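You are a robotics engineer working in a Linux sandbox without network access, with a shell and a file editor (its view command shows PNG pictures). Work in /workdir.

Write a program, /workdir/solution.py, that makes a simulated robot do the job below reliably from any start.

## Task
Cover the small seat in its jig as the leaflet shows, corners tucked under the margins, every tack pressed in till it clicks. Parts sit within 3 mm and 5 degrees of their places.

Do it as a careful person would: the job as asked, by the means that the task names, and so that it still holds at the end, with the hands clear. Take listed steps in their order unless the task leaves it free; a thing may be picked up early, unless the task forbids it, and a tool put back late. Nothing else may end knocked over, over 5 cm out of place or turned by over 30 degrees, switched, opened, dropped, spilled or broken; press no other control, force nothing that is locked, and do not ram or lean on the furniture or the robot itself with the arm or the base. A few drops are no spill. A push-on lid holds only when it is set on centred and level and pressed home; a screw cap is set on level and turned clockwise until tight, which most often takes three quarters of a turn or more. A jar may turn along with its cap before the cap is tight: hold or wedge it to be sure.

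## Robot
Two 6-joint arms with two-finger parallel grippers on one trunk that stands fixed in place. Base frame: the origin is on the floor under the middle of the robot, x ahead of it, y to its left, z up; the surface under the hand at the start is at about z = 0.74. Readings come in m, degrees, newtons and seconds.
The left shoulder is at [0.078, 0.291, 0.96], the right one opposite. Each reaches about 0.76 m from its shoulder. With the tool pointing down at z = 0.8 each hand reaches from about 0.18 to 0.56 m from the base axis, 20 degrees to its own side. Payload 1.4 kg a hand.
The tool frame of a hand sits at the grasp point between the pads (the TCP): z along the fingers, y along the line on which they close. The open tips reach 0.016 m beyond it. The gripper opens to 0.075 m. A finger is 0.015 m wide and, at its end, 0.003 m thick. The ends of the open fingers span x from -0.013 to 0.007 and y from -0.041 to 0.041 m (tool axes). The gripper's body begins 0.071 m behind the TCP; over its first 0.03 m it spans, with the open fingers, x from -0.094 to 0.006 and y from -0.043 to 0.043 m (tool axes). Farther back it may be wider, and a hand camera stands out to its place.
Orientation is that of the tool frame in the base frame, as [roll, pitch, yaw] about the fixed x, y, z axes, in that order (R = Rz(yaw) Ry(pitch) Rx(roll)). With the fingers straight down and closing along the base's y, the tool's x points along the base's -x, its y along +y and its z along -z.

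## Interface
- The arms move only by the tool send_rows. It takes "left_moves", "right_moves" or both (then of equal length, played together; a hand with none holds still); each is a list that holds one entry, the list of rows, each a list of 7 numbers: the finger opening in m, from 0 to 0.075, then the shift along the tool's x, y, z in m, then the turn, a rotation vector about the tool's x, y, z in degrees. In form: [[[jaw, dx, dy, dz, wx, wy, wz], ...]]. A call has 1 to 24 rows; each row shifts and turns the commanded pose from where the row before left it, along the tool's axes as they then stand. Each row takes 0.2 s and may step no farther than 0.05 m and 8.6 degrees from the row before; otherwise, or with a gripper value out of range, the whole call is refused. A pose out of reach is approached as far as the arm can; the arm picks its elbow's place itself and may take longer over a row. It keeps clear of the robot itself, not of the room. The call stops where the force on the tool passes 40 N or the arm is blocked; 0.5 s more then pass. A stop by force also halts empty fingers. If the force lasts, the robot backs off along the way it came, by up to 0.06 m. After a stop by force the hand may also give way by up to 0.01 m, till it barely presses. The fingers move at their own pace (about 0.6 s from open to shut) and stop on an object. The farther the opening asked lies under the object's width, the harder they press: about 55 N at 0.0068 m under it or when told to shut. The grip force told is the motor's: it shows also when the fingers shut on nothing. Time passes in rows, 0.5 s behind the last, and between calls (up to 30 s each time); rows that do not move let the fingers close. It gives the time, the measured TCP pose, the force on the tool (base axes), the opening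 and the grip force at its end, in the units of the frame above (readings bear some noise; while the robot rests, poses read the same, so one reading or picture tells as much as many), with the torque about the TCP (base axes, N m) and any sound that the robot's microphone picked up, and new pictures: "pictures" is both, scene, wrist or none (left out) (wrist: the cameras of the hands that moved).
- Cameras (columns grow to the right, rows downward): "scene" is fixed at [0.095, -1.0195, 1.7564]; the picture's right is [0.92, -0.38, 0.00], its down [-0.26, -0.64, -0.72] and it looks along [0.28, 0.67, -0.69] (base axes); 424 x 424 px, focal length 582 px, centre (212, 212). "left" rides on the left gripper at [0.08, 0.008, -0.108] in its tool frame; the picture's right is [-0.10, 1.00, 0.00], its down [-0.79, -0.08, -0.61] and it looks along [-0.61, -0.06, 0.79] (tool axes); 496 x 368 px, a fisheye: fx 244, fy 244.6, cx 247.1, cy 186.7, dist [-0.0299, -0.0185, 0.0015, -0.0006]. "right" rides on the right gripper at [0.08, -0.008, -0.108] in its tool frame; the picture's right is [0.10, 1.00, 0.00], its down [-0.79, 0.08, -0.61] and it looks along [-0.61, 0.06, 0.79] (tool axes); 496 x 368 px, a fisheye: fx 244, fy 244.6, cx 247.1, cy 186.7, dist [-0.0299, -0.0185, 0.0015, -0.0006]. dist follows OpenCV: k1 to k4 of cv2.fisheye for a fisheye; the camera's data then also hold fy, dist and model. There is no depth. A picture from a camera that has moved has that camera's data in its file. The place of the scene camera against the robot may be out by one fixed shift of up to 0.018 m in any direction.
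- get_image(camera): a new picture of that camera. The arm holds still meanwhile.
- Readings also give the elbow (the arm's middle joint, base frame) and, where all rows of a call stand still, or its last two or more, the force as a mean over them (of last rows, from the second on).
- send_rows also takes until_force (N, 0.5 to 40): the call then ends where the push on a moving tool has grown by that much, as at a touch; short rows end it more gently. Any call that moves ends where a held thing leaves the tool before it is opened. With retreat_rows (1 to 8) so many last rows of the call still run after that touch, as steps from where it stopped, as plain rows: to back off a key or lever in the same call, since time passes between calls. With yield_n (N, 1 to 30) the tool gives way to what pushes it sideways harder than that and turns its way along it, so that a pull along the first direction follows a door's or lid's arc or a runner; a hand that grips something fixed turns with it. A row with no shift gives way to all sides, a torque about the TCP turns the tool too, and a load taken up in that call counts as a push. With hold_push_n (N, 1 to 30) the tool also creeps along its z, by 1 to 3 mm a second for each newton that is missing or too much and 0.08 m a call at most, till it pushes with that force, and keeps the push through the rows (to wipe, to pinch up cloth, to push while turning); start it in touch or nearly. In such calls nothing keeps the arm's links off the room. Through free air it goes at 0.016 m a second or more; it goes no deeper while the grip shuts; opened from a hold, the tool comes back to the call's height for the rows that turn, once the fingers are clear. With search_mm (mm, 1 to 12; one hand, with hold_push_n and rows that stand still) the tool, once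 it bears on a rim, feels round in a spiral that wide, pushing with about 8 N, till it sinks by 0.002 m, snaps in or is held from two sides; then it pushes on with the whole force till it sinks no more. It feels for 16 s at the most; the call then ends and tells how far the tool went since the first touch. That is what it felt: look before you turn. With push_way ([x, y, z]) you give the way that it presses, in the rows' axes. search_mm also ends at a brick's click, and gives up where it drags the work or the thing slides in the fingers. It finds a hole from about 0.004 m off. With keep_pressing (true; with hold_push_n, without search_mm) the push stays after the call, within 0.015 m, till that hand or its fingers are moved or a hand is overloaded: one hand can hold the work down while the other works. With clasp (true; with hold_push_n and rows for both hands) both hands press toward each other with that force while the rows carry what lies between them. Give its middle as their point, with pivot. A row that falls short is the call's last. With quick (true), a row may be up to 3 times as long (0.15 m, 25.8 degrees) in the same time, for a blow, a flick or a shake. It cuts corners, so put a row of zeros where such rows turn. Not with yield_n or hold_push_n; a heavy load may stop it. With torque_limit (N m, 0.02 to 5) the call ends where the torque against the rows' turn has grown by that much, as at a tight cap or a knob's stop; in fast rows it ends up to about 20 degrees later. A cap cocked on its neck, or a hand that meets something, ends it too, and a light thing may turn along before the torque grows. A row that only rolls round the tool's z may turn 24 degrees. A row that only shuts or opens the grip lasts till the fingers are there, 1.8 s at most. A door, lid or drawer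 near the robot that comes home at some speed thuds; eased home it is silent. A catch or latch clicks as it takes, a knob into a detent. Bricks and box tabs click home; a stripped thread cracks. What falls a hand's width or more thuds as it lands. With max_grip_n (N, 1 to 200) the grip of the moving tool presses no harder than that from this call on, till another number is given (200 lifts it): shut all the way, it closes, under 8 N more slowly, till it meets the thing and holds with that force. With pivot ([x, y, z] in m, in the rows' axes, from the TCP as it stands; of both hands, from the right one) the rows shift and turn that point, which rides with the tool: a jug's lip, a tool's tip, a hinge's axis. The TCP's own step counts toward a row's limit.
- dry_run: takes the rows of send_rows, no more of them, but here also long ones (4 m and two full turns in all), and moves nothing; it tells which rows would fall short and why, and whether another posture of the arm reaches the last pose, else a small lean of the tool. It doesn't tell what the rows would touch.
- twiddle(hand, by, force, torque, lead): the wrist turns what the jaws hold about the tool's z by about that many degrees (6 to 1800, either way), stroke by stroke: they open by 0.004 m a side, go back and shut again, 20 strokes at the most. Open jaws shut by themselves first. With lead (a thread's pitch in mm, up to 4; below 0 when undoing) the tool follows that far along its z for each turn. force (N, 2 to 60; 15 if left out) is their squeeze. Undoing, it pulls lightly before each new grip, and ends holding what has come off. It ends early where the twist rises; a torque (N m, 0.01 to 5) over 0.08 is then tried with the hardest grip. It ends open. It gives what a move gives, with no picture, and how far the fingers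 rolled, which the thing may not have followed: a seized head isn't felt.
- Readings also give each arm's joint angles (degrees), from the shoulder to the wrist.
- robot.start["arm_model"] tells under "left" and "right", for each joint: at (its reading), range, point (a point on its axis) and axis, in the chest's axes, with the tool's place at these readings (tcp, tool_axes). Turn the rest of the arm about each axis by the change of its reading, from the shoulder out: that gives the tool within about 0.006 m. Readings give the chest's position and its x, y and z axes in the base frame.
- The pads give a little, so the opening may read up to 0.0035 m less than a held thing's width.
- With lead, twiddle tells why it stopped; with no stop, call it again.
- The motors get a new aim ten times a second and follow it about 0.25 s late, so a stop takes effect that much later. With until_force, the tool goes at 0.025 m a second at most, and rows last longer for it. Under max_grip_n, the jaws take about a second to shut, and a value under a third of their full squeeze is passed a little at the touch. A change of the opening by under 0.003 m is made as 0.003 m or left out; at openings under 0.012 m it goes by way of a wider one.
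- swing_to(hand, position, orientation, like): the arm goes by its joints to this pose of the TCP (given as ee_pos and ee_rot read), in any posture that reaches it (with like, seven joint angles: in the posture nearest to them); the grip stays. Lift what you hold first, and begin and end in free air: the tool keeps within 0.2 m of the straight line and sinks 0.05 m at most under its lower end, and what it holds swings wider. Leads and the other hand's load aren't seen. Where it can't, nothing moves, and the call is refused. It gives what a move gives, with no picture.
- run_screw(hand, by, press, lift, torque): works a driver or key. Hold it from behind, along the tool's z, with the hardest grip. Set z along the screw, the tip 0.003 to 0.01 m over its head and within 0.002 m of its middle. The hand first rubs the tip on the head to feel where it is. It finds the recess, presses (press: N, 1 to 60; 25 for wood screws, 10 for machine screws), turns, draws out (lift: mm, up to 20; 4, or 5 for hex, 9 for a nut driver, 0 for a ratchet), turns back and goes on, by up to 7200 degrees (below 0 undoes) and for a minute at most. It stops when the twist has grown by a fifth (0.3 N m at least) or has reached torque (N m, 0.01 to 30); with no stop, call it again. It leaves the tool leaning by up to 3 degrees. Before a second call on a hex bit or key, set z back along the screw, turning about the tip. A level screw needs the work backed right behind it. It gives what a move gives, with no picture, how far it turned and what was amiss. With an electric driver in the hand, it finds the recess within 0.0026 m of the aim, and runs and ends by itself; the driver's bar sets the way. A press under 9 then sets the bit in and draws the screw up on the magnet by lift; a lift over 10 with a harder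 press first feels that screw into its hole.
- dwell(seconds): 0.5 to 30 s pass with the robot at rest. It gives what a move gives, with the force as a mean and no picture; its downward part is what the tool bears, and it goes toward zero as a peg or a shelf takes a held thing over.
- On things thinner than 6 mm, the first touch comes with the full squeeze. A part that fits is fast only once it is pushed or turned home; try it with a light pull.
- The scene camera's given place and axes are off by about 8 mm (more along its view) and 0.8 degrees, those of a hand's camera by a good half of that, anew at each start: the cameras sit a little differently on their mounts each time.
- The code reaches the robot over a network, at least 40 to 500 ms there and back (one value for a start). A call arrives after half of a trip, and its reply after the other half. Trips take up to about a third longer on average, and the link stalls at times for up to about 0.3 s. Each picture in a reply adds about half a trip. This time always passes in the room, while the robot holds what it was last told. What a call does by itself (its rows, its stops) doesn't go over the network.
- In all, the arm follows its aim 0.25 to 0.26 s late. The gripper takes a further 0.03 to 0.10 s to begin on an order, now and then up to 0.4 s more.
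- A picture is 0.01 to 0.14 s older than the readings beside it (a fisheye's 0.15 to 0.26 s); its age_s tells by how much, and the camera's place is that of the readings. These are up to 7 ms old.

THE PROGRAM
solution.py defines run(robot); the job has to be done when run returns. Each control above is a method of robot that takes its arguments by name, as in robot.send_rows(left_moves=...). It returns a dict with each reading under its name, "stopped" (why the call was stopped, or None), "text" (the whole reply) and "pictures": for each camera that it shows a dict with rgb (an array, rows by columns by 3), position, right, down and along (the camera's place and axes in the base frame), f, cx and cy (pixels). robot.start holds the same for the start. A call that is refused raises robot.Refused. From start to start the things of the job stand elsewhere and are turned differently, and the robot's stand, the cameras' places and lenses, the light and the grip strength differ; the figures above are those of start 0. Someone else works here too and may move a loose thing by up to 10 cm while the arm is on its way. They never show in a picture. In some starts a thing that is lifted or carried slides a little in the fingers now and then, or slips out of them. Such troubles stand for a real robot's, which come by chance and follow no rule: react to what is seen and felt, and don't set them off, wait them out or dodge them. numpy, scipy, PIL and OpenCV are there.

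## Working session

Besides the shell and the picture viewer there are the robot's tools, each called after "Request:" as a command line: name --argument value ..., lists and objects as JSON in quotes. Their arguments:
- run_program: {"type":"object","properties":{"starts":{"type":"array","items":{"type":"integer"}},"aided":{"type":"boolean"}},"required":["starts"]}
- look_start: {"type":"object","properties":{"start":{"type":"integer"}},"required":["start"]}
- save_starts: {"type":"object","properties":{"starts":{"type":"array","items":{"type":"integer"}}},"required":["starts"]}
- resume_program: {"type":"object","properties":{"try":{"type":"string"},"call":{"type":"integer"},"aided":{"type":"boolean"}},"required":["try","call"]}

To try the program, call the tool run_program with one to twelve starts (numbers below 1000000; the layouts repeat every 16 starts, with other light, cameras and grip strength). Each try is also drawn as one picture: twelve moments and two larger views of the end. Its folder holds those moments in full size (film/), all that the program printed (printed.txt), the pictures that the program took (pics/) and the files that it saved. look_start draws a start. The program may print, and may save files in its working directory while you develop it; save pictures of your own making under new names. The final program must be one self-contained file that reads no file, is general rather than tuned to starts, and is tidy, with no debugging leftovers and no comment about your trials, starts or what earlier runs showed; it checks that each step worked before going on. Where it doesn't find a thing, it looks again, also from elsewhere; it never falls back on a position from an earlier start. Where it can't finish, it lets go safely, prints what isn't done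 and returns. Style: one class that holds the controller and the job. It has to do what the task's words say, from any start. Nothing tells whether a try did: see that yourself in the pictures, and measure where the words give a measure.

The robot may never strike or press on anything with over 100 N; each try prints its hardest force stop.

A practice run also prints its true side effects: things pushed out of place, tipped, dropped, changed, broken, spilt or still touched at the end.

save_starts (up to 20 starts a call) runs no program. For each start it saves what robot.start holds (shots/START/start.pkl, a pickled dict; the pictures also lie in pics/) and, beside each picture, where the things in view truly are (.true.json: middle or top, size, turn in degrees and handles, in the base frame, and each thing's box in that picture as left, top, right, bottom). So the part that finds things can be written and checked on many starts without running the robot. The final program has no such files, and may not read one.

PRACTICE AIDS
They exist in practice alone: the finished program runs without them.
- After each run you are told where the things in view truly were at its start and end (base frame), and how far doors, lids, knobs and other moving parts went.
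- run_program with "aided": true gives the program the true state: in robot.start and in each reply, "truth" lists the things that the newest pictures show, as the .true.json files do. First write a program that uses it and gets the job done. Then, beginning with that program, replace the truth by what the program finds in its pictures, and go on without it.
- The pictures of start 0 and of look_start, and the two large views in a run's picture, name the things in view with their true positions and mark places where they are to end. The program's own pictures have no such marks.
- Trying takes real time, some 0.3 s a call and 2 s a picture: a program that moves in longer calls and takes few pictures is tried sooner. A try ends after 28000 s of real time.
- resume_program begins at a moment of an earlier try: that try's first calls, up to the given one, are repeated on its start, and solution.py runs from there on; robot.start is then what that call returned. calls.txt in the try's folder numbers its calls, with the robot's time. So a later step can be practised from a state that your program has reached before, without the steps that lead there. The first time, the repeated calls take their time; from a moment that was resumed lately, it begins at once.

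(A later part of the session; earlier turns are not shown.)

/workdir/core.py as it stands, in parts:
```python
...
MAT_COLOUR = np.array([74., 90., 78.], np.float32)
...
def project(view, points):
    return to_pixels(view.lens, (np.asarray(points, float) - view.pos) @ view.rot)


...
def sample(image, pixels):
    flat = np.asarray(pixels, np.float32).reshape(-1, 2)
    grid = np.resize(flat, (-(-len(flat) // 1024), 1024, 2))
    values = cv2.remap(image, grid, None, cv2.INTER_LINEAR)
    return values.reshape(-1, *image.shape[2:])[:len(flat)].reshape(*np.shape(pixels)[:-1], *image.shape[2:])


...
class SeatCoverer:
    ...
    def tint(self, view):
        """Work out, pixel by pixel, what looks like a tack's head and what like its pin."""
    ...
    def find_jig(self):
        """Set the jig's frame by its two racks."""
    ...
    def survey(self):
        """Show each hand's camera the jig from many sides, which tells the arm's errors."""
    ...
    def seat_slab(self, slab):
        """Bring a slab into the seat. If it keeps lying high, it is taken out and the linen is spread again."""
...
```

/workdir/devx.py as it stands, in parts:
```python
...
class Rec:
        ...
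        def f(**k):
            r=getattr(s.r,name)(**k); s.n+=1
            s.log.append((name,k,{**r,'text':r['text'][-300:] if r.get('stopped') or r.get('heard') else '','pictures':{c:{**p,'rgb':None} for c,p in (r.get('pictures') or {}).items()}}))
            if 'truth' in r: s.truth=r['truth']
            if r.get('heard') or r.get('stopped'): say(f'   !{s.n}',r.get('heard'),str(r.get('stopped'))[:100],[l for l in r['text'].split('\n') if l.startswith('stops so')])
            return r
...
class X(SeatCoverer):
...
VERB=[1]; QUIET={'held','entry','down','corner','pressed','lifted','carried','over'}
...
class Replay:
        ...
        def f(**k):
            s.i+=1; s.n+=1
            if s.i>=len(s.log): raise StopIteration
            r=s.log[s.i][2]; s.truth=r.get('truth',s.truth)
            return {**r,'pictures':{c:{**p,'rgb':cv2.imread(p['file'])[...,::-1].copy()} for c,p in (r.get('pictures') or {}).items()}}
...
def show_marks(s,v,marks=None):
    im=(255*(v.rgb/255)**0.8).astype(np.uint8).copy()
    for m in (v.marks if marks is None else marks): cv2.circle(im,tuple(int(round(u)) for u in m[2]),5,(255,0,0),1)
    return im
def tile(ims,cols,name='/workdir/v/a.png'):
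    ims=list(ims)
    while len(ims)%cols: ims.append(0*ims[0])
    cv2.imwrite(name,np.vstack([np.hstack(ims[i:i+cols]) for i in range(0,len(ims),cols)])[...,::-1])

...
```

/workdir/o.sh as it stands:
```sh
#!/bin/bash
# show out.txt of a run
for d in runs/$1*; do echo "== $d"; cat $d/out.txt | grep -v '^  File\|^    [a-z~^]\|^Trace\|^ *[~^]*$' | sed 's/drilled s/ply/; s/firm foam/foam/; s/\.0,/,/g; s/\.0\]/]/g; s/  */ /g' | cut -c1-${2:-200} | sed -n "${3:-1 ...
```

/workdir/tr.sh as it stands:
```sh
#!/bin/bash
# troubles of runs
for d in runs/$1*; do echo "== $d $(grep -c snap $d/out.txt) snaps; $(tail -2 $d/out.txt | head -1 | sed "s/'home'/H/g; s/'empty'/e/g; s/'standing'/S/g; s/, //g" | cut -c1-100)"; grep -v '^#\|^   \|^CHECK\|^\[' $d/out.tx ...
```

Request:
run_program --starts '[8,9,10,11,12,13,14,15]' --aided true

```text
start 8: the program ran to its end; ended at 1651 s after 663 calls; force stops 2, the hardest at 40 N; side effects: none; picture: runs/047_start8/film.png
truly, at the start (base frame, m): firm foam slab middle [0.485, 0.225, 0.775], turned -90.0 degrees; drilled seat ply middle [0.485, -0.385, 0.765], turned -90.0 degrees; press tack middle [0.3, -0.02, 0.76], turned -91.0 degrees; press tack middle [0.247, -0.011, 0.76], turned -99.0 degrees; press tack middle [0.273, 0.33, 0.76], turned -32.0 degrees; press tack middle [0.355, 0.133, 0.76], turned -70.0 degrees; press tack middle [0.357, 0.266, 0.76], turned -89.0 degrees; press tack middle [0.257, -0.136, 0.76], turned 37.0 degrees; press tack middle [0.279, -0.495, 0.76], turned 51.0 degrees; press tack middle [0.346, -0.433, 0.76], turned 52.0 degrees; press tack middle [0.344, -0.472, 0.76], turned 69.0 degrees; press tack middle [0.35, -0.344, 0.76], turned 46.0 degrees;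 front right linen corner middle [0.368, -0.197, 0.811], turned to -35.1 degrees (shut -60.0, open 93.0); front linen margin middle [0.353, -0.08, 0.812], turned to -35.1 degrees (shut -60.0, open 93.0); front left linen corner middle [0.368, 0.037, 0.811], turned to -35.1 degrees (shut -60.0, open 93.0); right linen margin middle [0.46, -0.211, 0.812], turned to -35.1 degrees (shut -60.0, open 93.0)
truly, at the end (base frame, m): firm foam slab middle [0.46, -0.078, 0.771], turned -90.0 degrees; drilled seat ply middle [0.46, -0.079, 0.79], turned -90.0 degrees; press tack middle [0.49, -0.18, 0.798], turned -174.0 degrees; press tack middle [0.384, -0.078, 0.798], turned -157.0 degrees; press tack middle [0.385, -0.018, 0.798], turned 59.0 degrees; press tack middle [0.491, 0.022, 0.798], turned 153.0 degrees; press tack middle [0.431, 0.022, 0.798], turned 117.0 degrees; press tack middle [0.536, -0.139, 0.798], turned -168.0 degrees; press tack middle [0.537, -0.019, 0.798], turned -143.0 degrees; press tack middle [0.536, -0.079, 0.798], turned -144.0 degrees; press tack middle [0.384, -0.138, 0.798], turned -166.0 degrees; press tack middle [0.43, -0.18, 0.798], turned -172.0 degrees; yellow air stapler magazine slide middle [0.315, 0.818, 0.762], slid to 0.0 (shut 0.0, open 0.11); front right linen corner middle [0.387, -0.176, 0.796], turned to 90.7 degrees (shut -60.0, open 93.0); right linen margin middle [0.46, -0.183, 0.798], turned to 91.2 degrees (shut -60.0, open 93.0)
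truly, parts that move: front right linen corner turns from -60 (shut) to 93 (open) degrees: -35.1 at the start, -35.4 to 93 on the way, 90.7 at the end; front linen margin turns from -60 (shut) to 93 (open) degrees: -35.1 at the start, -35.5 to 91.6 on the way, 91.2 at the end; front left linen corner turns from -60 (shut) to 93 (open) degrees: -35.1 at the start, -35.3 to 91.2 on the way, 90.7 at the end; right linen margin turns from -60 (shut) to 93 (open) degrees: -35.1 at the start, -35.4 to 92.6 on the way, 91.2 at the end; back right linen corner turns from -60 (shut) to 93 (open) degrees: -35.1 at the start, -35.3 to 92 on the way, 90.7 at the end; yellow air stapler magazine slide slides from 0 (shut) to 110 (open) mm: 0 at the start, 0 to 0 on the way, 0 at the end; yellow air stapler trigger turns from 0 (shut) to 14 (open) degrees: -0 at the start, -0 to -0 on the way, -0 at the end; left linen margin turns from -60 (shut) to 93 (open) degrees: -35.1 at the start, -35.4 to 91.6 on the way, 91.2 at the end

start 9: the program ran to its end; ended at 1778 s after 785 calls; force stops 2, the hardest at 40 N; side effects: none; picture: runs/047_start9/film.png
truly, at the start (base frame, m): firm foam slab middle [0.535, 0.275, 0.775], turned -90.0 degrees; drilled seat ply middle [0.535, -0.335, 0.765], turned -90.0 degrees; press tack middle [0.389, 0.267, 0.76], turned 4.0 degrees; press tack middle [0.41, 0.369, 0.76], turned -98.0 degrees; press tack middle [0.288, 0.15, 0.748], turned -106.0 degrees; press tack middle [0.319, 0.368, 0.76], turned -61.0 degrees; press tack middle [0.325, 0.296, 0.76], turned -40.0 degrees; press tack middle [0.362, -0.172, 0.76], turned 14.0 degrees; press tack middle [0.311, -0.074, 0.76], turned -44.0 degrees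; press tack middle [0.296, -0.282, 0.76], turned 87.0 degrees; press tack middle [0.301, -0.323, 0.76], turned 53.0 degrees; press tack middle [0.288, -0.45, 0.748], turned -99.0 degrees; front linen margin middle [0.404, -0.03, 0.812], turned to -35.1 degrees (shut -60.0, open 93.0); front right linen corner middle [0.418, -0.147, 0.811], turned to -35.1 degrees (shut -60.0, open 93.0); front left linen corner middle [0.418, 0.087, 0.811], turned to -35.1 degrees (shut -60.0, open 93.0); left linen margin middle [0.51, 0.101, 0.812], turned to -35.1 degrees (shut -60.0, open 93.0)
truly, at the end (base frame, m): firm foam slab middle [0.511, -0.029, 0.771], turned -90.0 degrees; drilled seat ply middle [0.512, -0.03, 0.79], turned -90.0 degrees; press tack middle [0.588, 0.03, 0.798], turned 143.0 degrees; press tack middle [0.588, -0.03, 0.798], turned 141.0 degrees; press tack middle [0.542, 0.071, 0.798], turned 163.0 degrees; press tack middle [0.436, 0.03, 0.798], turned 99.0 degrees; press tack middle [0.482, 0.071, 0.798], turned 145.0 degrees; press tack middle [0.588, -0.09, 0.798], turned -167.0 degrees; press tack middle [0.542, -0.131, 0.798], turned -169.0 degrees; press tack middle [0.436, -0.09, 0.798], turned 112.0 degrees; press tack middle [0.339, -0.378, 0.76], turned -154.0 degrees; press tack middle [0.482, -0.131, 0.798], turned 156.0 degrees; yellow air stapler magazine slide middle [0.364, 0.868, 0.762], slid to 0.0 (shut 0.0, open 0.11)
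truly, parts that move: front linen margin turns from -60 (shut) to 93 (open) degrees: -35.1 at the start, -35.5 to 91.3 on the way, 91.1 at the end; front right linen corner turns from -60 (shut) to 93 (open) degrees: -35.1 at the start, -35.4 to 91.6 on the way, 90.6 at the end; front left linen corner turns from -60 (shut) to 93 (open) degrees: -35.1 at the start, -35.3 to 92.7 on the way, 90.6 at the end; left linen margin turns from -60 (shut) to 93 (open) degrees: -35.1 at the start, -35.4 to 91.7 on the way, 90.9 at the end; back left linen corner turns from -60 (shut) to 93 (open) degrees: -35.1 at the start, -35.2 to 91.2 on the way, 90.4 at the end; yellow air stapler magazine slide slides from 0 (shut) to 110 (open) mm: 0 at the start, 0 to 0 on the way, 0 at the end; right linen margin turns from -60 (shut) to 93 (open) degrees: -35.1 at the start, -35.4 to 92.2 on the way, 90.8 at the end; back right linen corner turns from -60 (shut) to 93 (open) degrees: -35.1 at the start, -35.3 to 92.7 on the way, 90.4 at the end

start 10: the program ran to its end; ended at 181 s after 84 calls; force stops 0; side effects: none; picture: runs/047_start10/film.png
truly, at the start (base frame, m): firm foam slab middle [0.485, 0.225, 0.775], turned -90.0 degrees; drilled seat ply middle [0.485, -0.385, 0.765], turned -90.0 degrees; press tack middle [0.299, 0.399, 0.748], turned -63.0 degrees; press tack middle [0.27, 0.195, 0.76], turned 80.0 degrees; press tack middle [0.336, 0.388, 0.748], turned -55.0 degrees; press tack middle [0.358, 0.242, 0.76], turned -4.0 degrees; press tack middle [0.229, 0.182, 0.748], turned 47.0 degrees; press tack middle [0.275, -0.521, 0.76], turned 2.0 degrees; press tack middle [0.234, -0.216, 0.751], turned 177.0 degrees; press tack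 middle [0.362, -0.507, 0.76], turned -55.0 degrees; press tack middle [0.257, -0.446, 0.76], turned -65.0 degrees; press tack middle [0.232, -0.332, 0.748], turned 62.0 degrees; front linen margin middle [0.353, -0.08, 0.812], turned to -35.1 degrees (shut -60.0, open 93.0); front right linen corner middle [0.368, -0.197, 0.811], turned to -35.1 degrees (shut -60.0, open 93.0); front left linen corner middle [0.368, 0.037, 0.811], turned to -35.1 degrees (shut -60.0, open 93.0); right linen margin middle [0.46, -0.211, 0.812], turned to -35.1 degrees (shut -60.0, open 93.0)
truly, at the end (base frame, m): firm foam slab middle [0.46, -0.079, 0.771], turned -90.0 degrees; drilled seat ply middle [0.485, -0.385, 0.765], turned -90.0 degrees; press tack middle [0.275, -0.521, 0.76], turned 2.0 degrees; press tack middle [0.234, -0.216, 0.751], turned 177.0 degrees; press tack middle [0.362, -0.507, 0.76], turned -55.0 degrees; press tack middle [0.257, -0.446, 0.76], turned -65.0 degrees; press tack middle [0.232, -0.332, 0.748], turned 62.0 degrees; yellow air stapler magazine slide middle [0.315, 0.818, 0.762], slid to 0.0 (shut 0.0, open 0.11); front right linen corner middle [0.369, -0.198, 0.811], turned to -35.2 degrees (shut -60.0, open 93.0); right linen margin middle [0.461, -0.211, 0.812], turned to -35.1 degrees (shut -60.0, open 93.0); yellow air stapler hose coupler middle [0.206, 0.882, 0.762], turned -82.0 degrees
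truly, parts that move: front linen margin turns from -60 (shut) to 93 (open) degrees: -35.1 at the start, -35.1 to -35.1 on the way, -35.1 at the end; front right linen corner turns from -60 (shut) to 93 (open) degrees: -35.1 at the start, -35.2 to -35.1 on the way, -35.2 at the end; front left linen corner turns from -60 (shut) to 93 (open) degrees: -35.1 at the start, -35.2 to -35.1 on the way, -35.2 at the end; right linen margin turns from -60 (shut) to 93 (open) degrees: -35.1 at the start, -35.1 to -35.1 on the way, -35.1 at the end; left linen margin turns from -60 (shut) to 93 (open) degrees: -35.1 at the start, -35.1 to -35.1 on the way, -35.1 at the end; back left linen corner turns from -60 (shut) to 93 (open) degrees: -35.1 at the start, -35.2 to -35.1 on the way, -35.2 at the end; yellow air stapler magazine slide slides from 0 (shut) to 110 (open) mm: 0 at the start, 0 to 0 on the way, 0 at the end; yellow air stapler trigger turns from 0 (shut) to 14 (open) degrees: -0 at the start, -0 to -0 on the way, -0 at the end

start 11: the program ran to its end; ended at 1567 s after 657 calls; force stops 2, the hardest at 40 N; side effects: none; picture: runs/047_start11/film.png
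truly, at the start (base frame, m): firm foam slab middle [0.535, 0.275, 0.775], turned -90.0 degrees; drilled seat ply middle [0.535, -0.335, 0.765], turned -90.0 degrees; press tack middle [0.321, 0.325, 0.76], turned 67.0 degrees; press tack middle [0.4, 0.26, 0.76], turned 19.0 degrees; press tack middle [0.383, 0.125, 0.76], turned 69.0 degrees; press tack middle [0.285, 0.231, 0.748], turned 167.0 degrees; press tack middle [0.308, 0.434, 0.748], turned -162.0 degrees; press tack middle [0.33, -0.491, 0.748], turned 58.0 degrees; press tack middle [0.33, -0.312, 0.76], turned 128.0 degrees; press tack middle [0.432, -0.194, 0.76], turned 92.0 degrees; press tack middle [0.311, -0.259, 0.76], turned 162.0 degrees; press tack middle [0.421, -0.245, 0.76], turned 111.0 degrees; front left linen corner middle [0.418, 0.087, 0.811], turned to -35.1 degrees (shut -60.0, open 93.0); left linen margin middle [0.51, 0.101, 0.812], turned to -35.1 degrees (shut -60.0, open 93.0); front right linen corner middle [0.418, -0.147, 0.811], turned to -35.1 degrees (shut -60.0, open 93.0); front linen margin middle [0.404, -0.03, 0.812], turned to -35.1 degrees (shut -60.0, open 93.0)
truly, at the end (base frame, m): firm foam slab middle [0.512, -0.03, 0.771], turned -90.0 degrees; drilled seat ply middle [0.512, -0.03, 0.79], turned -90.0 degrees; press tack middle [0.482, 0.071, 0.798], turned 178.0 degrees; press tack middle [0.436, 0.03, 0.798], turned -62.0 degrees; press tack middle [0.542, 0.071, 0.798], turned -180.0 degrees; press tack middle [0.588, 0.03, 0.798], turned 160.0 degrees; press tack middle [0.588, -0.03, 0.798], turned 158.0 degrees; press tack middle [0.436, -0.03, 0.798], turned -153.0 degrees; press tack middle [0.436, -0.09, 0.798], turned -125.0 degrees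; press tack middle [0.542, -0.131, 0.798], turned -133.0 degrees; press tack middle [0.482, -0.131, 0.798], turned -163.0 degrees; press tack middle [0.588, -0.09, 0.798], turned -130.0 degrees
truly, parts that move: front left linen corner turns from -60 (shut) to 93 (open) degrees: -35.1 at the start, -35.1 to 91.2 on the way, 90.7 at the end; left linen margin turns from -60 (shut) to 93 (open) degrees: -35.1 at the start, -36 to 91.7 on the way, 91 at the end; front right linen corner turns from -60 (shut) to 93 (open) degrees: -35.1 at the start, -35.7 to 93 on the way, 90.7 at the end; front linen margin turns from -60 (shut) to 93 (open) degrees: -35.1 at the start, -35.6 to 92.4 on the way, 91.2 at the end; right linen margin turns from -60 (shut) to 93 (open) degrees: -35.1 at the start, -35.7 to 92.5 on the way, 91.2 at the end; back right linen corner turns from -60 (shut) to 93 (open) degrees: -35.1 at the start, -35.2 to 92.2 on the way, 90.6 at the end; yellow air stapler magazine slide slides from 0 (shut) to 110 (open) mm: 0 at the start, 0 to 0 on the way, 0 at the end; back left linen corner turns from -60 (shut) to 93 (open) degrees: -35.1 at the start, -35.1 to 93 on the way, 90.7 at the end

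start 12: the program ran to its end; ended at 2362 s after 930 calls; force stops 4, the hardest at 40 N; side effects: none; picture: runs/047_start12/film.png
truly, at the start (base frame, m): firm foam slab middle [0.535, 0.175, 0.775], turned -90.0 degrees; drilled seat ply middle [0.535, -0.435, 0.765], turned -90.0 degrees; press tack middle [0.34, 0.03, 0.76], turned 107.0 degrees; press tack middle [0.326, -0.127, 0.76], turned 133.0 degrees; press tack middle [0.413, 0.11, 0.76], turned -67.0 degrees; press tack middle [0.331, 0.394, 0.748], turned -121.0 degrees; press tack middle [0.335, 0.169, 0.76], turned 90.0 degrees; press tack middle [0.416, -0.471, 0.76], turned 66.0 degrees; press tack middle [0.335, -0.336, 0.76], turned -87.0 degrees; press tack middle [0.402, -0.278, 0.76], turned 101.0 degrees; press tack middle [0.344, -0.249, 0.76], turned 28.0 degrees; press tack middle [0.337, -0.41, 0.76], turned -103.0 degrees; front linen margin middle [0.403, -0.13, 0.812], turned to -35.1 degrees (shut -60.0, open 93.0); front left linen corner middle [0.418, -0.013, 0.811], turned to -35.1 degrees (shut -60.0, open 93.0); front right linen corner middle [0.418, -0.247, 0.811], turned to -35.1 degrees (shut -60.0, open 93.0); left linen margin middle [0.51, 0.001, 0.812], turned to -35.1 degrees (shut -60.0, open 93.0)
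truly, at the end (base frame, m): firm foam slab middle [0.51, -0.129, 0.771], turned -90.0 degrees; drilled seat ply middle [0.511, -0.129, 0.79], turned -90.0 degrees; press tack middle [0.481, -0.23, 0.798], turned 89.0 degrees; press tack middle [0.587, -0.189, 0.798], turned -139.0 degrees; press tack middle [0.587, -0.129, 0.798], turned 179.0 degrees; press tack middle [0.435, -0.129, 0.798], turned -129.0 degrees; press tack middle [0.541, -0.23, 0.798], turned -165.0 degrees; press tack middle [0.435, -0.189, 0.798], turned -130.0 degrees; yellow air stapler magazine slide middle [0.365, 0.768, 0.762], slid to 0.0 (shut 0.0, open 0.11); yellow air stapler hose coupler middle [0.256, 0.832, 0.762], turned -82.0 degrees; front right linen corner middle [0.438, -0.227, 0.796], turned to 90.7 degrees (shut -60.0, open 93.0); yellow air stapler trigger middle [0.414, 0.814, 0.762], turned to -0.0 degrees (shut 0.0, open 14.0); right linen margin middle [0.511, -0.234, 0.798], turned to 91.1 degrees (shut -60.0, open 93.0); yellow air stapler middle [0.383, 0.831, 0.762], turned -82.0 degrees
truly, parts that move: front linen margin turns from -60 (shut) to 93 (open) degrees: -35.1 at the start, -60 to 91.5 on the way, 91.2 at the end; front left linen corner turns from -60 (shut) to 93 (open) degrees: -35.1 at the start, -36.4 to 91.1 on the way, 90.7 at the end; front right linen corner turns from -60 (shut) to 93 (open) degrees: -35.1 at the start, -39.8 to 91.3 on the way, 90.7 at the end; left linen margin turns from -60 (shut) to 93 (open) degrees: -35.1 at the start, -36.5 to 91.6 on the way, 91.1 at the end; right linen margin turns from -60 (shut) to 93 (open) degrees: -35.1 at the start, -36.5 to 92.5 on the way, 91.1 at the end; back right linen corner turns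 from -60 (shut) to 93 (open) degrees: -35.1 at the start, -37.1 to 91.9 on the way, 90.7 at the end; yellow air stapler magazine slide slides from 0 (shut) to 110 (open) mm: 0 at the start, 0 to 0 on the way, 0 at the end; yellow air stapler trigger turns from 0 (shut) to 14 (open) degrees: -0 at the start, -0 to -0 on the way, -0 at the end

start 13: the program ran to its end; ended at 1442 s after 583 calls; force stops 2, the hardest at 40 N; side effects: none; picture: runs/047_start13/film.png
truly, at the start (base frame, m): firm foam slab middle [0.585, 0.275, 0.775], turned -90.0 degrees; drilled seat ply middle [0.585, -0.335, 0.765], turned -90.0 degrees; press tack middle [0.409, 0.028, 0.76], turned 159.0 degrees; press tack middle [0.467, 0.282, 0.76], turned 145.0 degrees; press tack middle [0.421, 0.435, 0.748], turned 74.0 degrees; press tack middle [0.358, 0.176, 0.76], turned -89.0 degrees; press tack middle [0.444, 0.226, 0.76], turned 97.0 degrees; press tack middle [0.453, -0.399, 0.76], turned 176.0 degrees; press tack middle [0.385, -0.387, 0.76], turned -63.0 degrees; press tack middle [0.458, -0.35, 0.76], turned 173.0 degrees; press tack middle [0.373, -0.353, 0.76], turned 66.0 degrees; press tack middle [0.368, -0.301, 0.76], turned 77.0 degrees; front left linen corner middle [0.468, 0.087, 0.811], turned to -35.1 degrees (shut -60.0, open 93.0); left linen margin middle [0.56, 0.101, 0.812], turned to -35.1 degrees (shut -60.0, open 93.0); front linen margin middle [0.454, -0.03, 0.812], turned to -35.1 degrees (shut -60.0, open 93.0); front right linen corner middle [0.468, -0.147, 0.811], turned to -35.1 degrees (shut -60.0, open 93.0)
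truly, at the end (base frame, m): firm foam slab middle [0.562, -0.029, 0.771], turned -90.0 degrees; drilled seat ply middle [0.562, -0.029, 0.79], turned -90.0 degrees; press tack middle [0.592, -0.13, 0.798], turned -135.0 degrees; press tack middle [0.486, 0.031, 0.798], turned 174.0 degrees; press tack middle [0.486, -0.029, 0.798], turned 157.0 degrees; press tack middle [0.592, 0.072, 0.798], turned 129.0 degrees; press tack middle [0.532, 0.072, 0.798], turned -180.0 degrees; press tack middle [0.638, 0.031, 0.798], turned -113.0 degrees; press tack middle [0.486, -0.089, 0.798], turned -179.0 degrees; press tack middle [0.532, -0.13, 0.798], turned -128.0 degrees; press tack middle [0.638, -0.029, 0.798], turned -127.0 degrees; press tack middle [0.638, -0.089, 0.798], turned -115.0 degrees
truly, parts that move: front left linen corner turns from -60 (shut) to 93 (open) degrees: -35.1 at the start, -35.5 to 91.2 on the way, 90.7 at the end; left linen margin turns from -60 (shut) to 93 (open) degrees: -35.1 at the start, -35.7 to 91.7 on the way, 91.2 at the end; front linen margin turns from -60 (shut) to 93 (open) degrees: -35.1 at the start, -60 to 91.7 on the way, 91.2 at the end; front right linen corner turns from -60 (shut) to 93 (open) degrees: -35.1 at the start, -35.2 to 91 on the way, 90.7 at the end; right linen margin turns from -60 (shut) to 93 (open) degrees: -35.1 at the start, -35.6 to 91.5 on the way, 91.2 at the end; yellow air stapler magazine slide slides from 0 (shut) to 110 (open) mm: 0 at the start, 0 to 0 on the way, 0 at the end; back right linen corner turns from -60 (shut) to 93 (open) degrees: -35.1 at the start, -39.3 to 91 on the way, 90.7 at the end; back left linen corner turns from -60 (shut) to 93 (open) degrees: -35.1 at the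 start, -39.4 to 91.2 on the way, 90.7 at the end

start 14: the program ran to its end; ended at 1621 s after 641 calls; force stops 3, the hardest at 40 N; side effects: none; picture: runs/047_start14/film.png
truly, at the start (base frame, m): firm foam slab middle [0.485, 0.325, 0.775], turned -90.0 degrees; drilled seat ply middle [0.485, -0.285, 0.765], turned -90.0 degrees; press tack middle [0.235, 0.408, 0.748], turned -126.0 degrees; press tack middle [0.301, 0.188, 0.76], turned 25.0 degrees; press tack middle [0.258, 0.161, 0.76], turned -115.0 degrees; press tack middle [0.272, 0.244, 0.76], turned 56.0 degrees; press tack middle [0.294, 0.362, 0.76], turned 170.0 degrees; press tack middle [0.232, -0.104, 0.748], turned 86.0 degrees; press tack middle [0.233, -0.006, 0.748], turned -110.0 degrees; press tack middle [0.282, -0.12, 0.76], turned -53.0 degrees; press tack middle [0.27, -0.271, 0.76], turned 78.0 degrees; press tack middle [0.349, -0.168, 0.76], turned 81.0 degrees; front linen margin middle [0.354, 0.02, 0.812], turned to -35.1 degrees (shut -60.0, open 93.0); front right linen corner middle [0.368, -0.097, 0.811], turned to -35.1 degrees (shut -60.0, open 93.0); front left linen corner middle [0.368, 0.137, 0.811], turned to -35.1 degrees (shut -60.0, open 93.0); left linen margin middle [0.46, 0.151, 0.812], turned to -35.1 degrees (shut -60.0, open 93.0)
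truly, at the end (base frame, m): firm foam slab middle [0.462, 0.019, 0.771], turned -91.0 degrees; drilled seat ply middle [0.462, 0.019, 0.79], turned -90.0 degrees; press tack middle [0.386, 0.079, 0.798], turned 157.0 degrees; press tack middle [0.492, 0.12, 0.798], turned -156.0 degrees; press tack middle [0.538, 0.079, 0.798], turned 130.0 degrees; press tack middle [0.432, 0.12, 0.798], turned 163.0 degrees; press tack middle [0.386, 0.019, 0.798], turned 57.0 degrees; press tack middle [0.386, -0.041, 0.798], turned -133.0 degrees; press tack middle [0.492, -0.082, 0.798], turned -145.0 degrees; press tack middle [0.538, -0.041, 0.798], turned -143.0 degrees; press tack middle [0.538, 0.019, 0.798], turned -138.0 degrees; press tack middle [0.432, -0.082, 0.798], turned -143.0 degrees
truly, parts that move: front linen margin turns from -60 (shut) to 93 (open) degrees: -35.1 at the start, -41.4 to 91.7 on the way, 91.2 at the end; front right linen corner turns from -60 (shut) to 93 (open) degrees: -35.1 at the start, -35.7 to 91.2 on the way, 90.7 at the end; front left linen corner turns from -60 (shut) to 93 (open) degrees: -35.1 at the start, -35.5 to 91 on the way, 90.7 at the end; left linen margin turns from -60 (shut) to 93 (open) degrees: -35.1 at the start, -35.5 to 91.5 on the way, 91.2 at the end; back left linen corner turns from -60 (shut) to 93 (open) degrees: -35.1 at the start, -35.4 to 91.5 on the way, 90.7 at the end; right linen margin turns from -60 (shut) to 93 (open) degrees: -35.1 at the start, -35.6 to 91.7 on the way, 91.2 at the end; back right linen corner turns from -60 (shut) to 93 (open) degrees: -35.1 at the start, -35.4 to 91.1 on the way, 90.7 at the end; back linen margin turns from -60 (shut) to 93 (open) degrees: -35.1 at the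 start, -35.4 to 91.6 on the way, 91.2 at the end

start 15: the program ran to its end; ended at 236 s after 113 calls; force stops 0; side effects: none; picture: runs/047_start15/film.png
truly, at the start (base frame, m): firm foam slab middle [0.535, 0.225, 0.775], turned -90.0 degrees; drilled seat ply middle [0.535, -0.385, 0.765], turned -90.0 degrees; press tack middle [0.343, -0.112, 0.76], turned 83.0 degrees; press tack middle [0.288, 0.077, 0.748], turned -69.0 degrees; press tack middle [0.311, -0.003, 0.76], turned 161.0 degrees; press tack middle [0.406, 0.181, 0.76], turned -154.0 degrees; press tack middle [0.404, 0.387, 0.748], turned -68.0 degrees; press tack middle [0.337, -0.235, 0.76], turned 92.0 degrees; press tack middle [0.348, -0.071, 0.76], turned -105.0 degrees; press tack middle [0.379, -0.201, 0.76], turned -34.0 degrees; press tack middle [0.416, -0.37, 0.76], turned -18.0 degrees; press tack middle [0.303, -0.387, 0.76], turned -45.0 degrees; front linen margin middle [0.404, -0.08, 0.812], turned to -35.1 degrees (shut -60.0, open 93.0); front right linen corner middle [0.418, -0.197, 0.811], turned to -35.1 degrees (shut -60.0, open 93.0); front left linen corner middle [0.418, 0.037, 0.811], turned to -35.1 degrees (shut -60.0, open 93.0); right linen margin middle [0.51, -0.211, 0.812], turned to -35.1 degrees (shut -60.0, open 93.0)
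truly, at the end (base frame, m): firm foam slab middle [0.512, -0.079, 0.771], turned -90.0 degrees; drilled seat ply middle [0.535, -0.385, 0.765], turned -90.0 degrees; press tack middle [0.347, -0.112, 0.76], turned -4.0 degrees; press tack middle [0.31, -0.006, 0.76], turned -113.0 degrees; press tack middle [0.407, 0.178, 0.76], turned -68.0 degrees; press tack middle [0.341, -0.235, 0.76], turned 6.0 degrees; press tack middle [0.352, -0.072, 0.76], turned -18.0 degrees; press tack middle [0.377, -0.204, 0.76], turned -121.0 degrees; press tack middle [0.414, -0.374, 0.76], turned -105.0 degrees; press tack middle [0.306, -0.385, 0.76], turned 41.0 degrees; yellow air stapler magazine slide middle [0.364, 0.818, 0.762], slid to 0.0 (shut 0.0, open 0.11); front right linen corner middle [0.418, -0.196, 0.811], turned to -35.2 degrees (shut -60.0, open 93.0); right linen margin middle [0.51, -0.211, 0.812], turned to -35.2 degrees (shut -60.0, open 93.0)
truly, parts that move: front linen margin turns from -60 (shut) to 93 (open) degrees: -35.1 at the start, -35.2 to -35.1 on the way, -35.2 at the end; front right linen corner turns from -60 (shut) to 93 (open) degrees: -35.1 at the start, -35.2 to -35.1 on the way, -35.2 at the end; front left linen corner turns from -60 (shut) to 93 (open) degrees: -35.1 at the start, -35.2 to -35.1 on the way, -35.2 at the end; right linen margin turns from -60 (shut) to 93 (open) degrees: -35.1 at the start, -35.2 to -35.1 on the way, -35.2 at the end; left linen margin turns from -60 (shut) to 93 (open) degrees: -35.1 at the start, -35.3 to -35.1 on the way, -35.3 at the end; back left linen corner turns from -60 (shut) to 93 (open) degrees: -35.1 at the start, -60 to -35.1 on the way, -60 at the end; yellow air stapler magazine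 slide slides from 0 (shut) to 110 (open) mm: 0 at the start, 0 to 0 on the way, 0 at the end; yellow air stapler trigger turns from 0 (shut) to 14 (open) degrees: -0 at the start, -0 to -0 on the way, -0 at the end
```

```bash
cd /workdir; ./tr.sh 047
```

```text
== runs/047_start10 0 snaps; [eeeeeeeeee] cpu 4 t 181.4
      1 Not done: the ply is nowhere to be seen.
== runs/047_start11 10 snaps; [HHHHHHHHHH] cpu 24 t 1567.1
      2 a tack isn't where it was; going on
      1 the ply has left the fingers; looking again
      1 the left arm was stopped on its way; going on
      1 the fingers don't get hold of a tack; going on
      1 a tack has moved; going on
      1 The seat is covered, and all ten tacks have clicked.
   !71 None stopped in row 7 (right hand): the held thing left the tool; the commanded pose is now the measure
   !253 snap stopped in row 2 (left hand): the force on the tool passed its limit at 40 N (the readings are fr
   !267 thud stopped in row 9 (left hand): the held thing left the tool; the commanded pose is now the measure
   !580 snap stopped in row 2 (right hand): the force on the tool passed its limit at 40 N (the readings are f
== runs/047_start12 10 snaps; [HHHHHHHHHH] cpu 39 t 2361.8
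     14 a tack isn't where it was; going on
      2 the right arm was stopped on its way; going on
      1 a tack has moved; going on
      1 The seat is covered, and all ten tacks have clicked.
   !81 thud None []
   !316 snap stopped in row 2 (right hand): the force on the tool passed its limit at 40 N (the readings are f
   !629 snap stopped in row 2 (left hand): the force on the tool passed its limit at 40 N (the readings are fr
   !660 None stopped in row 2 (right hand): the force on the tool passed its limit at 40 N (the readings are f
   !780 snap stopped in row 2 (right hand): the force on the tool passed its limit at 40 N (the readings are f
== runs/047_start13 10 snaps; [HHHHHHHHHH] cpu 20 t 1441.8
      1 The seat is covered, and all ten tacks have clicked.
   !60 thud None []
   !230 snap stopped in row 2 (right hand): the force on the tool passed its limit at 40 N (the readings are f
   !274 snap stopped in row 2 (right hand): the force on the tool passed its limit at 40 N (the readings are f
== runs/047_start14 10 snaps; [HHHHHHHHHH] cpu 23 t 1621.0
      2 the fingers don't get hold of a tack; going on
      1 a tack has moved; going on
      1 The seat is covered, and all ten tacks have clicked.
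   !258 snap stopped in row 2 (right hand): the force on the tool passed its limit at 40 N (the readings are f
   !520 snap stopped in row 2 (left hand): the force on the tool passed its limit at 40 N (the readings are fr
   !631 snap stopped in row 2 (left hand): the force on the tool passed its limit at 40 N (the readings are fr
== runs/047_start15 0 snaps; [eeeeeeeeee] cpu 5 t 236.0
      1 the foam has left the fingers; looking again
      1 Not done: the ply is nowhere to be seen.
   !51 None stopped in row 7 (left hand): the held thing left the tool; the commanded pose is now the measured
   !70 thud, thud, thud None []
== runs/047_start8 10 snaps; [HHHHHHHHHH] cpu 23 t 1651.0
      1 the fingers don't get hold of a tack; going on
      1 a tack isn't where it was; going on
      1 The seat is covered, and all ten tacks have clicked.
   !255 snap stopped in row 2 (right hand): the force on the tool passed its limit at 40 N (the readings are f
   !651 snap stopped in row 2 (left hand): the force on the tool passed its limit at 40 N (the readings are fr
== runs/047_start9 9 snaps; [HHHHeHHHHH] cpu 30 t 1777.9
     12 a tack isn't where it was; going on
      1 the right arm was stopped on its way; going on
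      1 the left arm was stopped on its way; going on
      1 a tack has moved; going on
      1 Not done: only 9 of the 10 tacks have clicked.
   !271 snap stopped in row 2 (right hand): the force on the tool passed its limit at 40 N (the readings are f
   !296 None stopped in row 24 (right hand): the held thing left the tool; the commanded pose is now the measu
   !512 snap stopped in row 2 (left hand): the force on the tool passed its limit at 40 N (the readings are fr
```

```bash
cd /workdir && ./o.sh 047_start10 150; ./o.sh 047_start15 150; cat > t47.py <<'EOF'
import os,sys
run=sys.argv[1]; os.environ['CORE']=f'/workdir/runs/{run}'
from devx import *
import devx,core,copy
core.print=lambda *a:None; devx.say=lambda *a:None; VERB[0]=0
r=Replay(run); ims=[]; out=[]
class Y(X):
    def spot_slab(s,view,slab,around):
        ok=X.spot_slab(s,view,slab,around)
        if slab.name=='ply':
            print(r.n,ok,np.round(view.pos*1000),around)
            if len(ims)<2 or r.n>60 and len(ims)<4: ims.append(show_marks(s,view,[]))
            out.append(dict(view=Bag(**vars(view)),around=around,n=r.n))
        return ok
try:
    s=Y(r); s.find_jig(); s.survey(); s.seat_slab(s.foam); s.seat_slab(s.ply)
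except (StopIteration,Trouble): pass
tile(ims,2); pickle.dump(out,open(f'v/ply_{run}.pkl','wb'))
EOF
python t47.py 047_start15; python t47.py 047_start10
```

```text
== runs/047_start10
#44 l found [ 0.0252 0.3055 0.0379 0.0002 -0. -0.0011] t 87 p [-29 40 143] w 0.0749
 truth [('foam', [25, 305, 23], -90, 0), ('ply', [25, -305, 13], -90, 0)] {}
#44 l plan left [25. 0.] 0.016 [0. 0. 0.004] t 87 p [-29 40 143] w 0.0749
#66 r found [ 0.0001 0.0014 0.0329 -0.0001 -0. 0.0031] t 139 p [ 2 12 118] w 0.0749
 truth [('foam', [0, 1, 19], -90, 0), ('ply', [25, -305, 13], -90, 0)] {}
Not done: the ply is nowhere to be seen.
['empty', 'empty', 'empty', 'empty', 'empty', 'empty', 'empty', 'empty', 'empty', 'empty'] cpu 4 t 181.4
CHECKPOINT end 84
== runs/047_start15
#44 l found [ 0.0259 0.3053 0.0377 0.0001 -0. -0.007 ] t 86 p [-29 41 143] w 0.075
 truth [('foam', [25, 305, 23], -90, 0), ('ply', [25, -305, 13], -90, 0)] {}
#44 l plan left [33. 0.] 0.016 [0. 0. 0.004] t 86 p [-29 41 143] w 0.075
 !51 None stopped in row 7 (left hand): the held thing left the tool; the commanded pose is now the measured o []
the foam has left the fingers; looking again
#55 l found [ 0.0256 0.3089 0.038 -0. 0. -0.0109] t 109 p [ 20 297 120] w 0.0747
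 truth [('foam', [26, 307, 23], -90, 0), ('ply', [25, -305, 13], -90, 0)] {}
#55 l plan left [33. 0.] 0.016 [0. 0. 0.004] t 109 p [ 20 297 120] w 0.0747
 !70 thud, thud, thud None []
#76 r found [ 0.0071 0.001 0.056 0.0116 -0.3018 0.0055] t 158 p [ -3 1 120] w 0.075
 truth [('foam', [11, 1, 43], -90, 15), ('ply', [25, -305, 13], -90, 0)] {'back margin': -60.0}
#76 r plan right [25. 0.] 0.016 [0. 0. 0.004] t 158 p [ -3 1 120] w 0.075
#95 r found [ 0.002 0.0008 0.0327 0.0009 -0. -0.0096] t 194 p [ -8 8 121] w 0.075
 truth [('foam', [2, 1, 19], -90, 0), ('ply', [25, -305, 13], -90, 0)] {'back margin': -60.0}
Not done: the ply is nowhere to be seen.
['empty', 'empty', 'empty', 'empty', 'empty', 'empty', 'empty', 'empty', 'empty', 'empty'] cpu 5 t 236.0
CHECKPOINT end 113
9 False [-140. -309.  233.] [ 0.025 -0.305  0.017]
11 False [-199. -307.  196.] [ 0.025 -0.305  0.017]
13 False [-166. -200.  190.] [ 0.025 -0.305  0.017]
15 False [-135. -389.  199.] [ 0.025 -0.305  0.017]
17 False [-148. -313.  163.] [ 0.025 -0.305  0.017]
19 False [-176. -246.  215.] [ 0.025 -0.305  0.017]
21 False [-156. -241.  230.] [ 0.025 -0.305  0.017]
23 False [-172. -157.  221.] [ 0.025 -0.305  0.017]
25 False [-143. -103.  177.] [ 0.025 -0.305  0.017]
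97 False [ -81. -285.  183.] [ 0.025 -0.305  0.017]
99 False [-120. -288.  197.] [-0.045 -0.305  0.017]
101 False [-96. -50. 185.] [ 0.    -0.     0.017]
103 False [-147. -174.  178.] [ 0.     -0.1525  0.017 ]
105 False [ -75. -290.  200.] [ 0.    -0.305  0.017]
107 False [-100. -355.  180.] [ 0.     -0.3965  0.017 ]
110 False [-138.  210.  184.] [0.    0.122 0.017]
9 False [-140. -309.  232.] [ 0.025 -0.305  0.017]
11 False [-196. -310.  194.] [ 0.025 -0.305  0.017]
13 False [-168. -203.  189.] [ 0.025 -0.305  0.017]
15 False [-130. -387.  198.] [ 0.025 -0.305  0.017]
17 False [-145. -316.  163.] [ 0.025 -0.305  0.017]
19 False [-171. -249.  212.] [ 0.025 -0.305  0.017]
21 False [-152. -241.  229.] [ 0.025 -0.305  0.017]
23 False [-167. -156.  221.] [ 0.025 -0.305  0.017]
25 False [-138. -104.  176.] [ 0.025 -0.305  0.017]
68 False [ -48. -292.  199.] [ 0.025 -0.305  0.017]
70 False [-118. -291.  197.] [-0.045 -0.305  0.017]
72 False [-63. -39. 200.] [ 0.    -0.     0.017]
74 False [-143. -178.  177.] [ 0.     -0.1525  0.017 ]
76 False [ -73. -293.  201.] [ 0.    -0.305  0.017]
78 False [ -70. -370.  199.] [ 0.     -0.3965  0.017 ]
81 False [-121.  201.  176.] [0.    0.122 0.017]
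```

View /workdir/v/a.png

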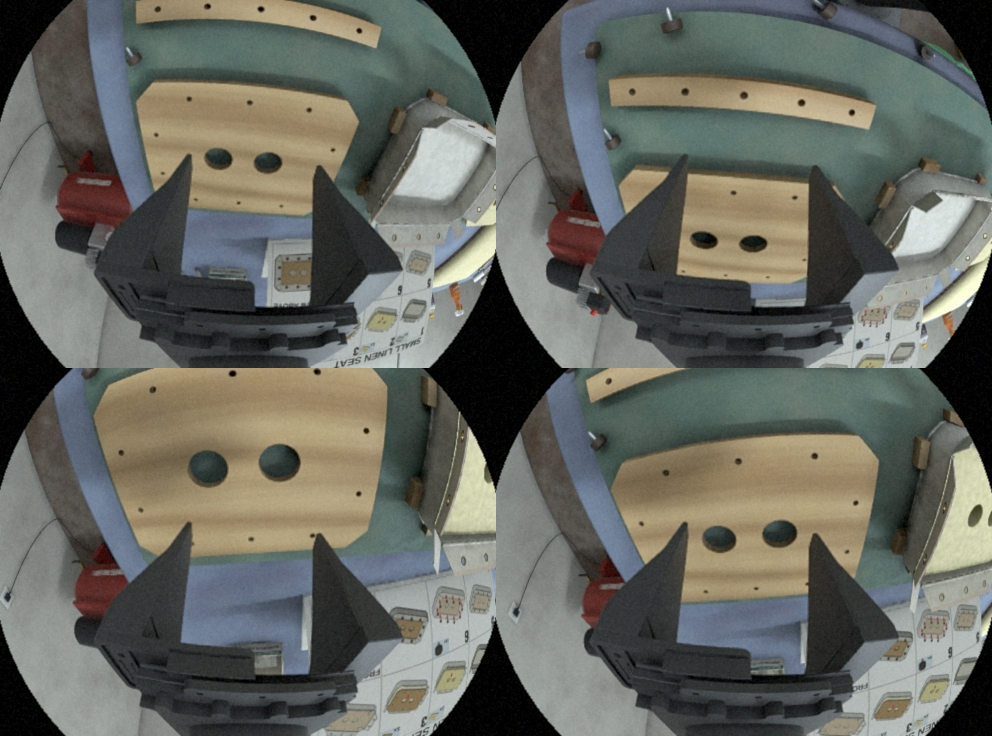

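```bash
cd /workdir && cat > t48.py <<'EOF'
"colours of ply, foam, linen and mat over all runs' survey pictures"
import os,sys,glob
from devx import *
import devx,core,copy
core.print=lambda *a:None; devx.say=lambda *a:None; VERB[0]=0
res=[]
seen=set()
for d in sorted(glob.glob('runs/0[3-4]*'),reverse=True):
    run=os.path.basename(d); st=run.split('_')[1]
    if st in seen or os.path.exists(d+'/base.txt') or not os.path.exists(d+'/log.pkl'): continue
    r=Replay(run)
    if r.start['time_s']>1: continue
    class Y(P):
        def park(s,a): pass
        def spot_slab(s,view,slab,around):
            def col(P):
                px=project(view,P); f=sample(view.free,px)>0
                return np.median(sample(view.rgb,px)[f],0) if f.any() else np.zeros(3)
            g=np.mgrid[-0.06:0.061:0.01,-0.08:0.081:0.01].reshape(2,-1).T
            c=col(slab.home+np.c_[g,0*g[:,0]]); s.tint(view); m=s.arms[view.side].mat
            lin=col(np.c_[g*0.7,0*g[:,0]+0.004])
            res.append((run,view.side,slab.name,c,m,lin)); slab.part=slice(0,6)
            if slab.name=='foam': raise StopIteration
        def find_marks(s,v): return []
    try:
        s=Y(r); s.find_jig(); s.survey()
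    except (StopIteration,IndexError,Trouble) as e: pass
    seen.add(st)
pickle.dump(res,open('v/cols.pkl','wb'))
for nm in ('ply','foam'):
  for run,side,name,c,m,lin in res:
    if name!=nm: continue
    L=np.log(c+4); M=np.log(m+4); K=np.log(lin+4); N=np.log(c*MAT_COLOUR/m+4)
    print(run[4:],name,c.round(),'rb %.2f rg %.2f gb %.2f'%(L[0]-L[2],L[0]-L[1],L[1]-L[2]),'| mat',m.round(),'| norm rb %.2f rg %.2f gb %.2f g %.2f'%(N[0]-N[2],N[0]-N[1],N[1]-N[2],N[1]),'| lin rb %.2f rg %.2f'%(K[0]-K[2],K[0]-K[1]))
EOF
python t48.py
```

```text
Traceback (most recent call last):
  File "/workdir/t48.py", line 26, in <module>
    s=Y(r); s.find_jig(); s.survey()
            ~~~~~~~~~~^^
  File "/workdir/core.py", line 1133, in find_jig
    found[arm.side] = self.find_rack(arm)
                      ~~~~~~~~~~~~~~^^^^^
  File "/workdir/core.py", line 1116, in find_rack
    view = self.picture(arm)
  File "/workdir/devx.py", line 138, in picture
    return s.make_view(s.arms[side],rep['pictures'][side])
           ~~~~~~~~~~~^^^^^^^^^^^^^^^^^^^^^^^^^^^^^^^^^^^^
  File "/workdir/core.py", line 558, in make_view
    view = Bag(side=arm.side, reading=reading, rgb=picture['rgb'].astype(np.float32), width=arm.width, marks=[])
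                                                   ^^^^^^^^^^^^^^^^^^^^^
AttributeError: 'NoneType' object has no attribute 'astype'
```

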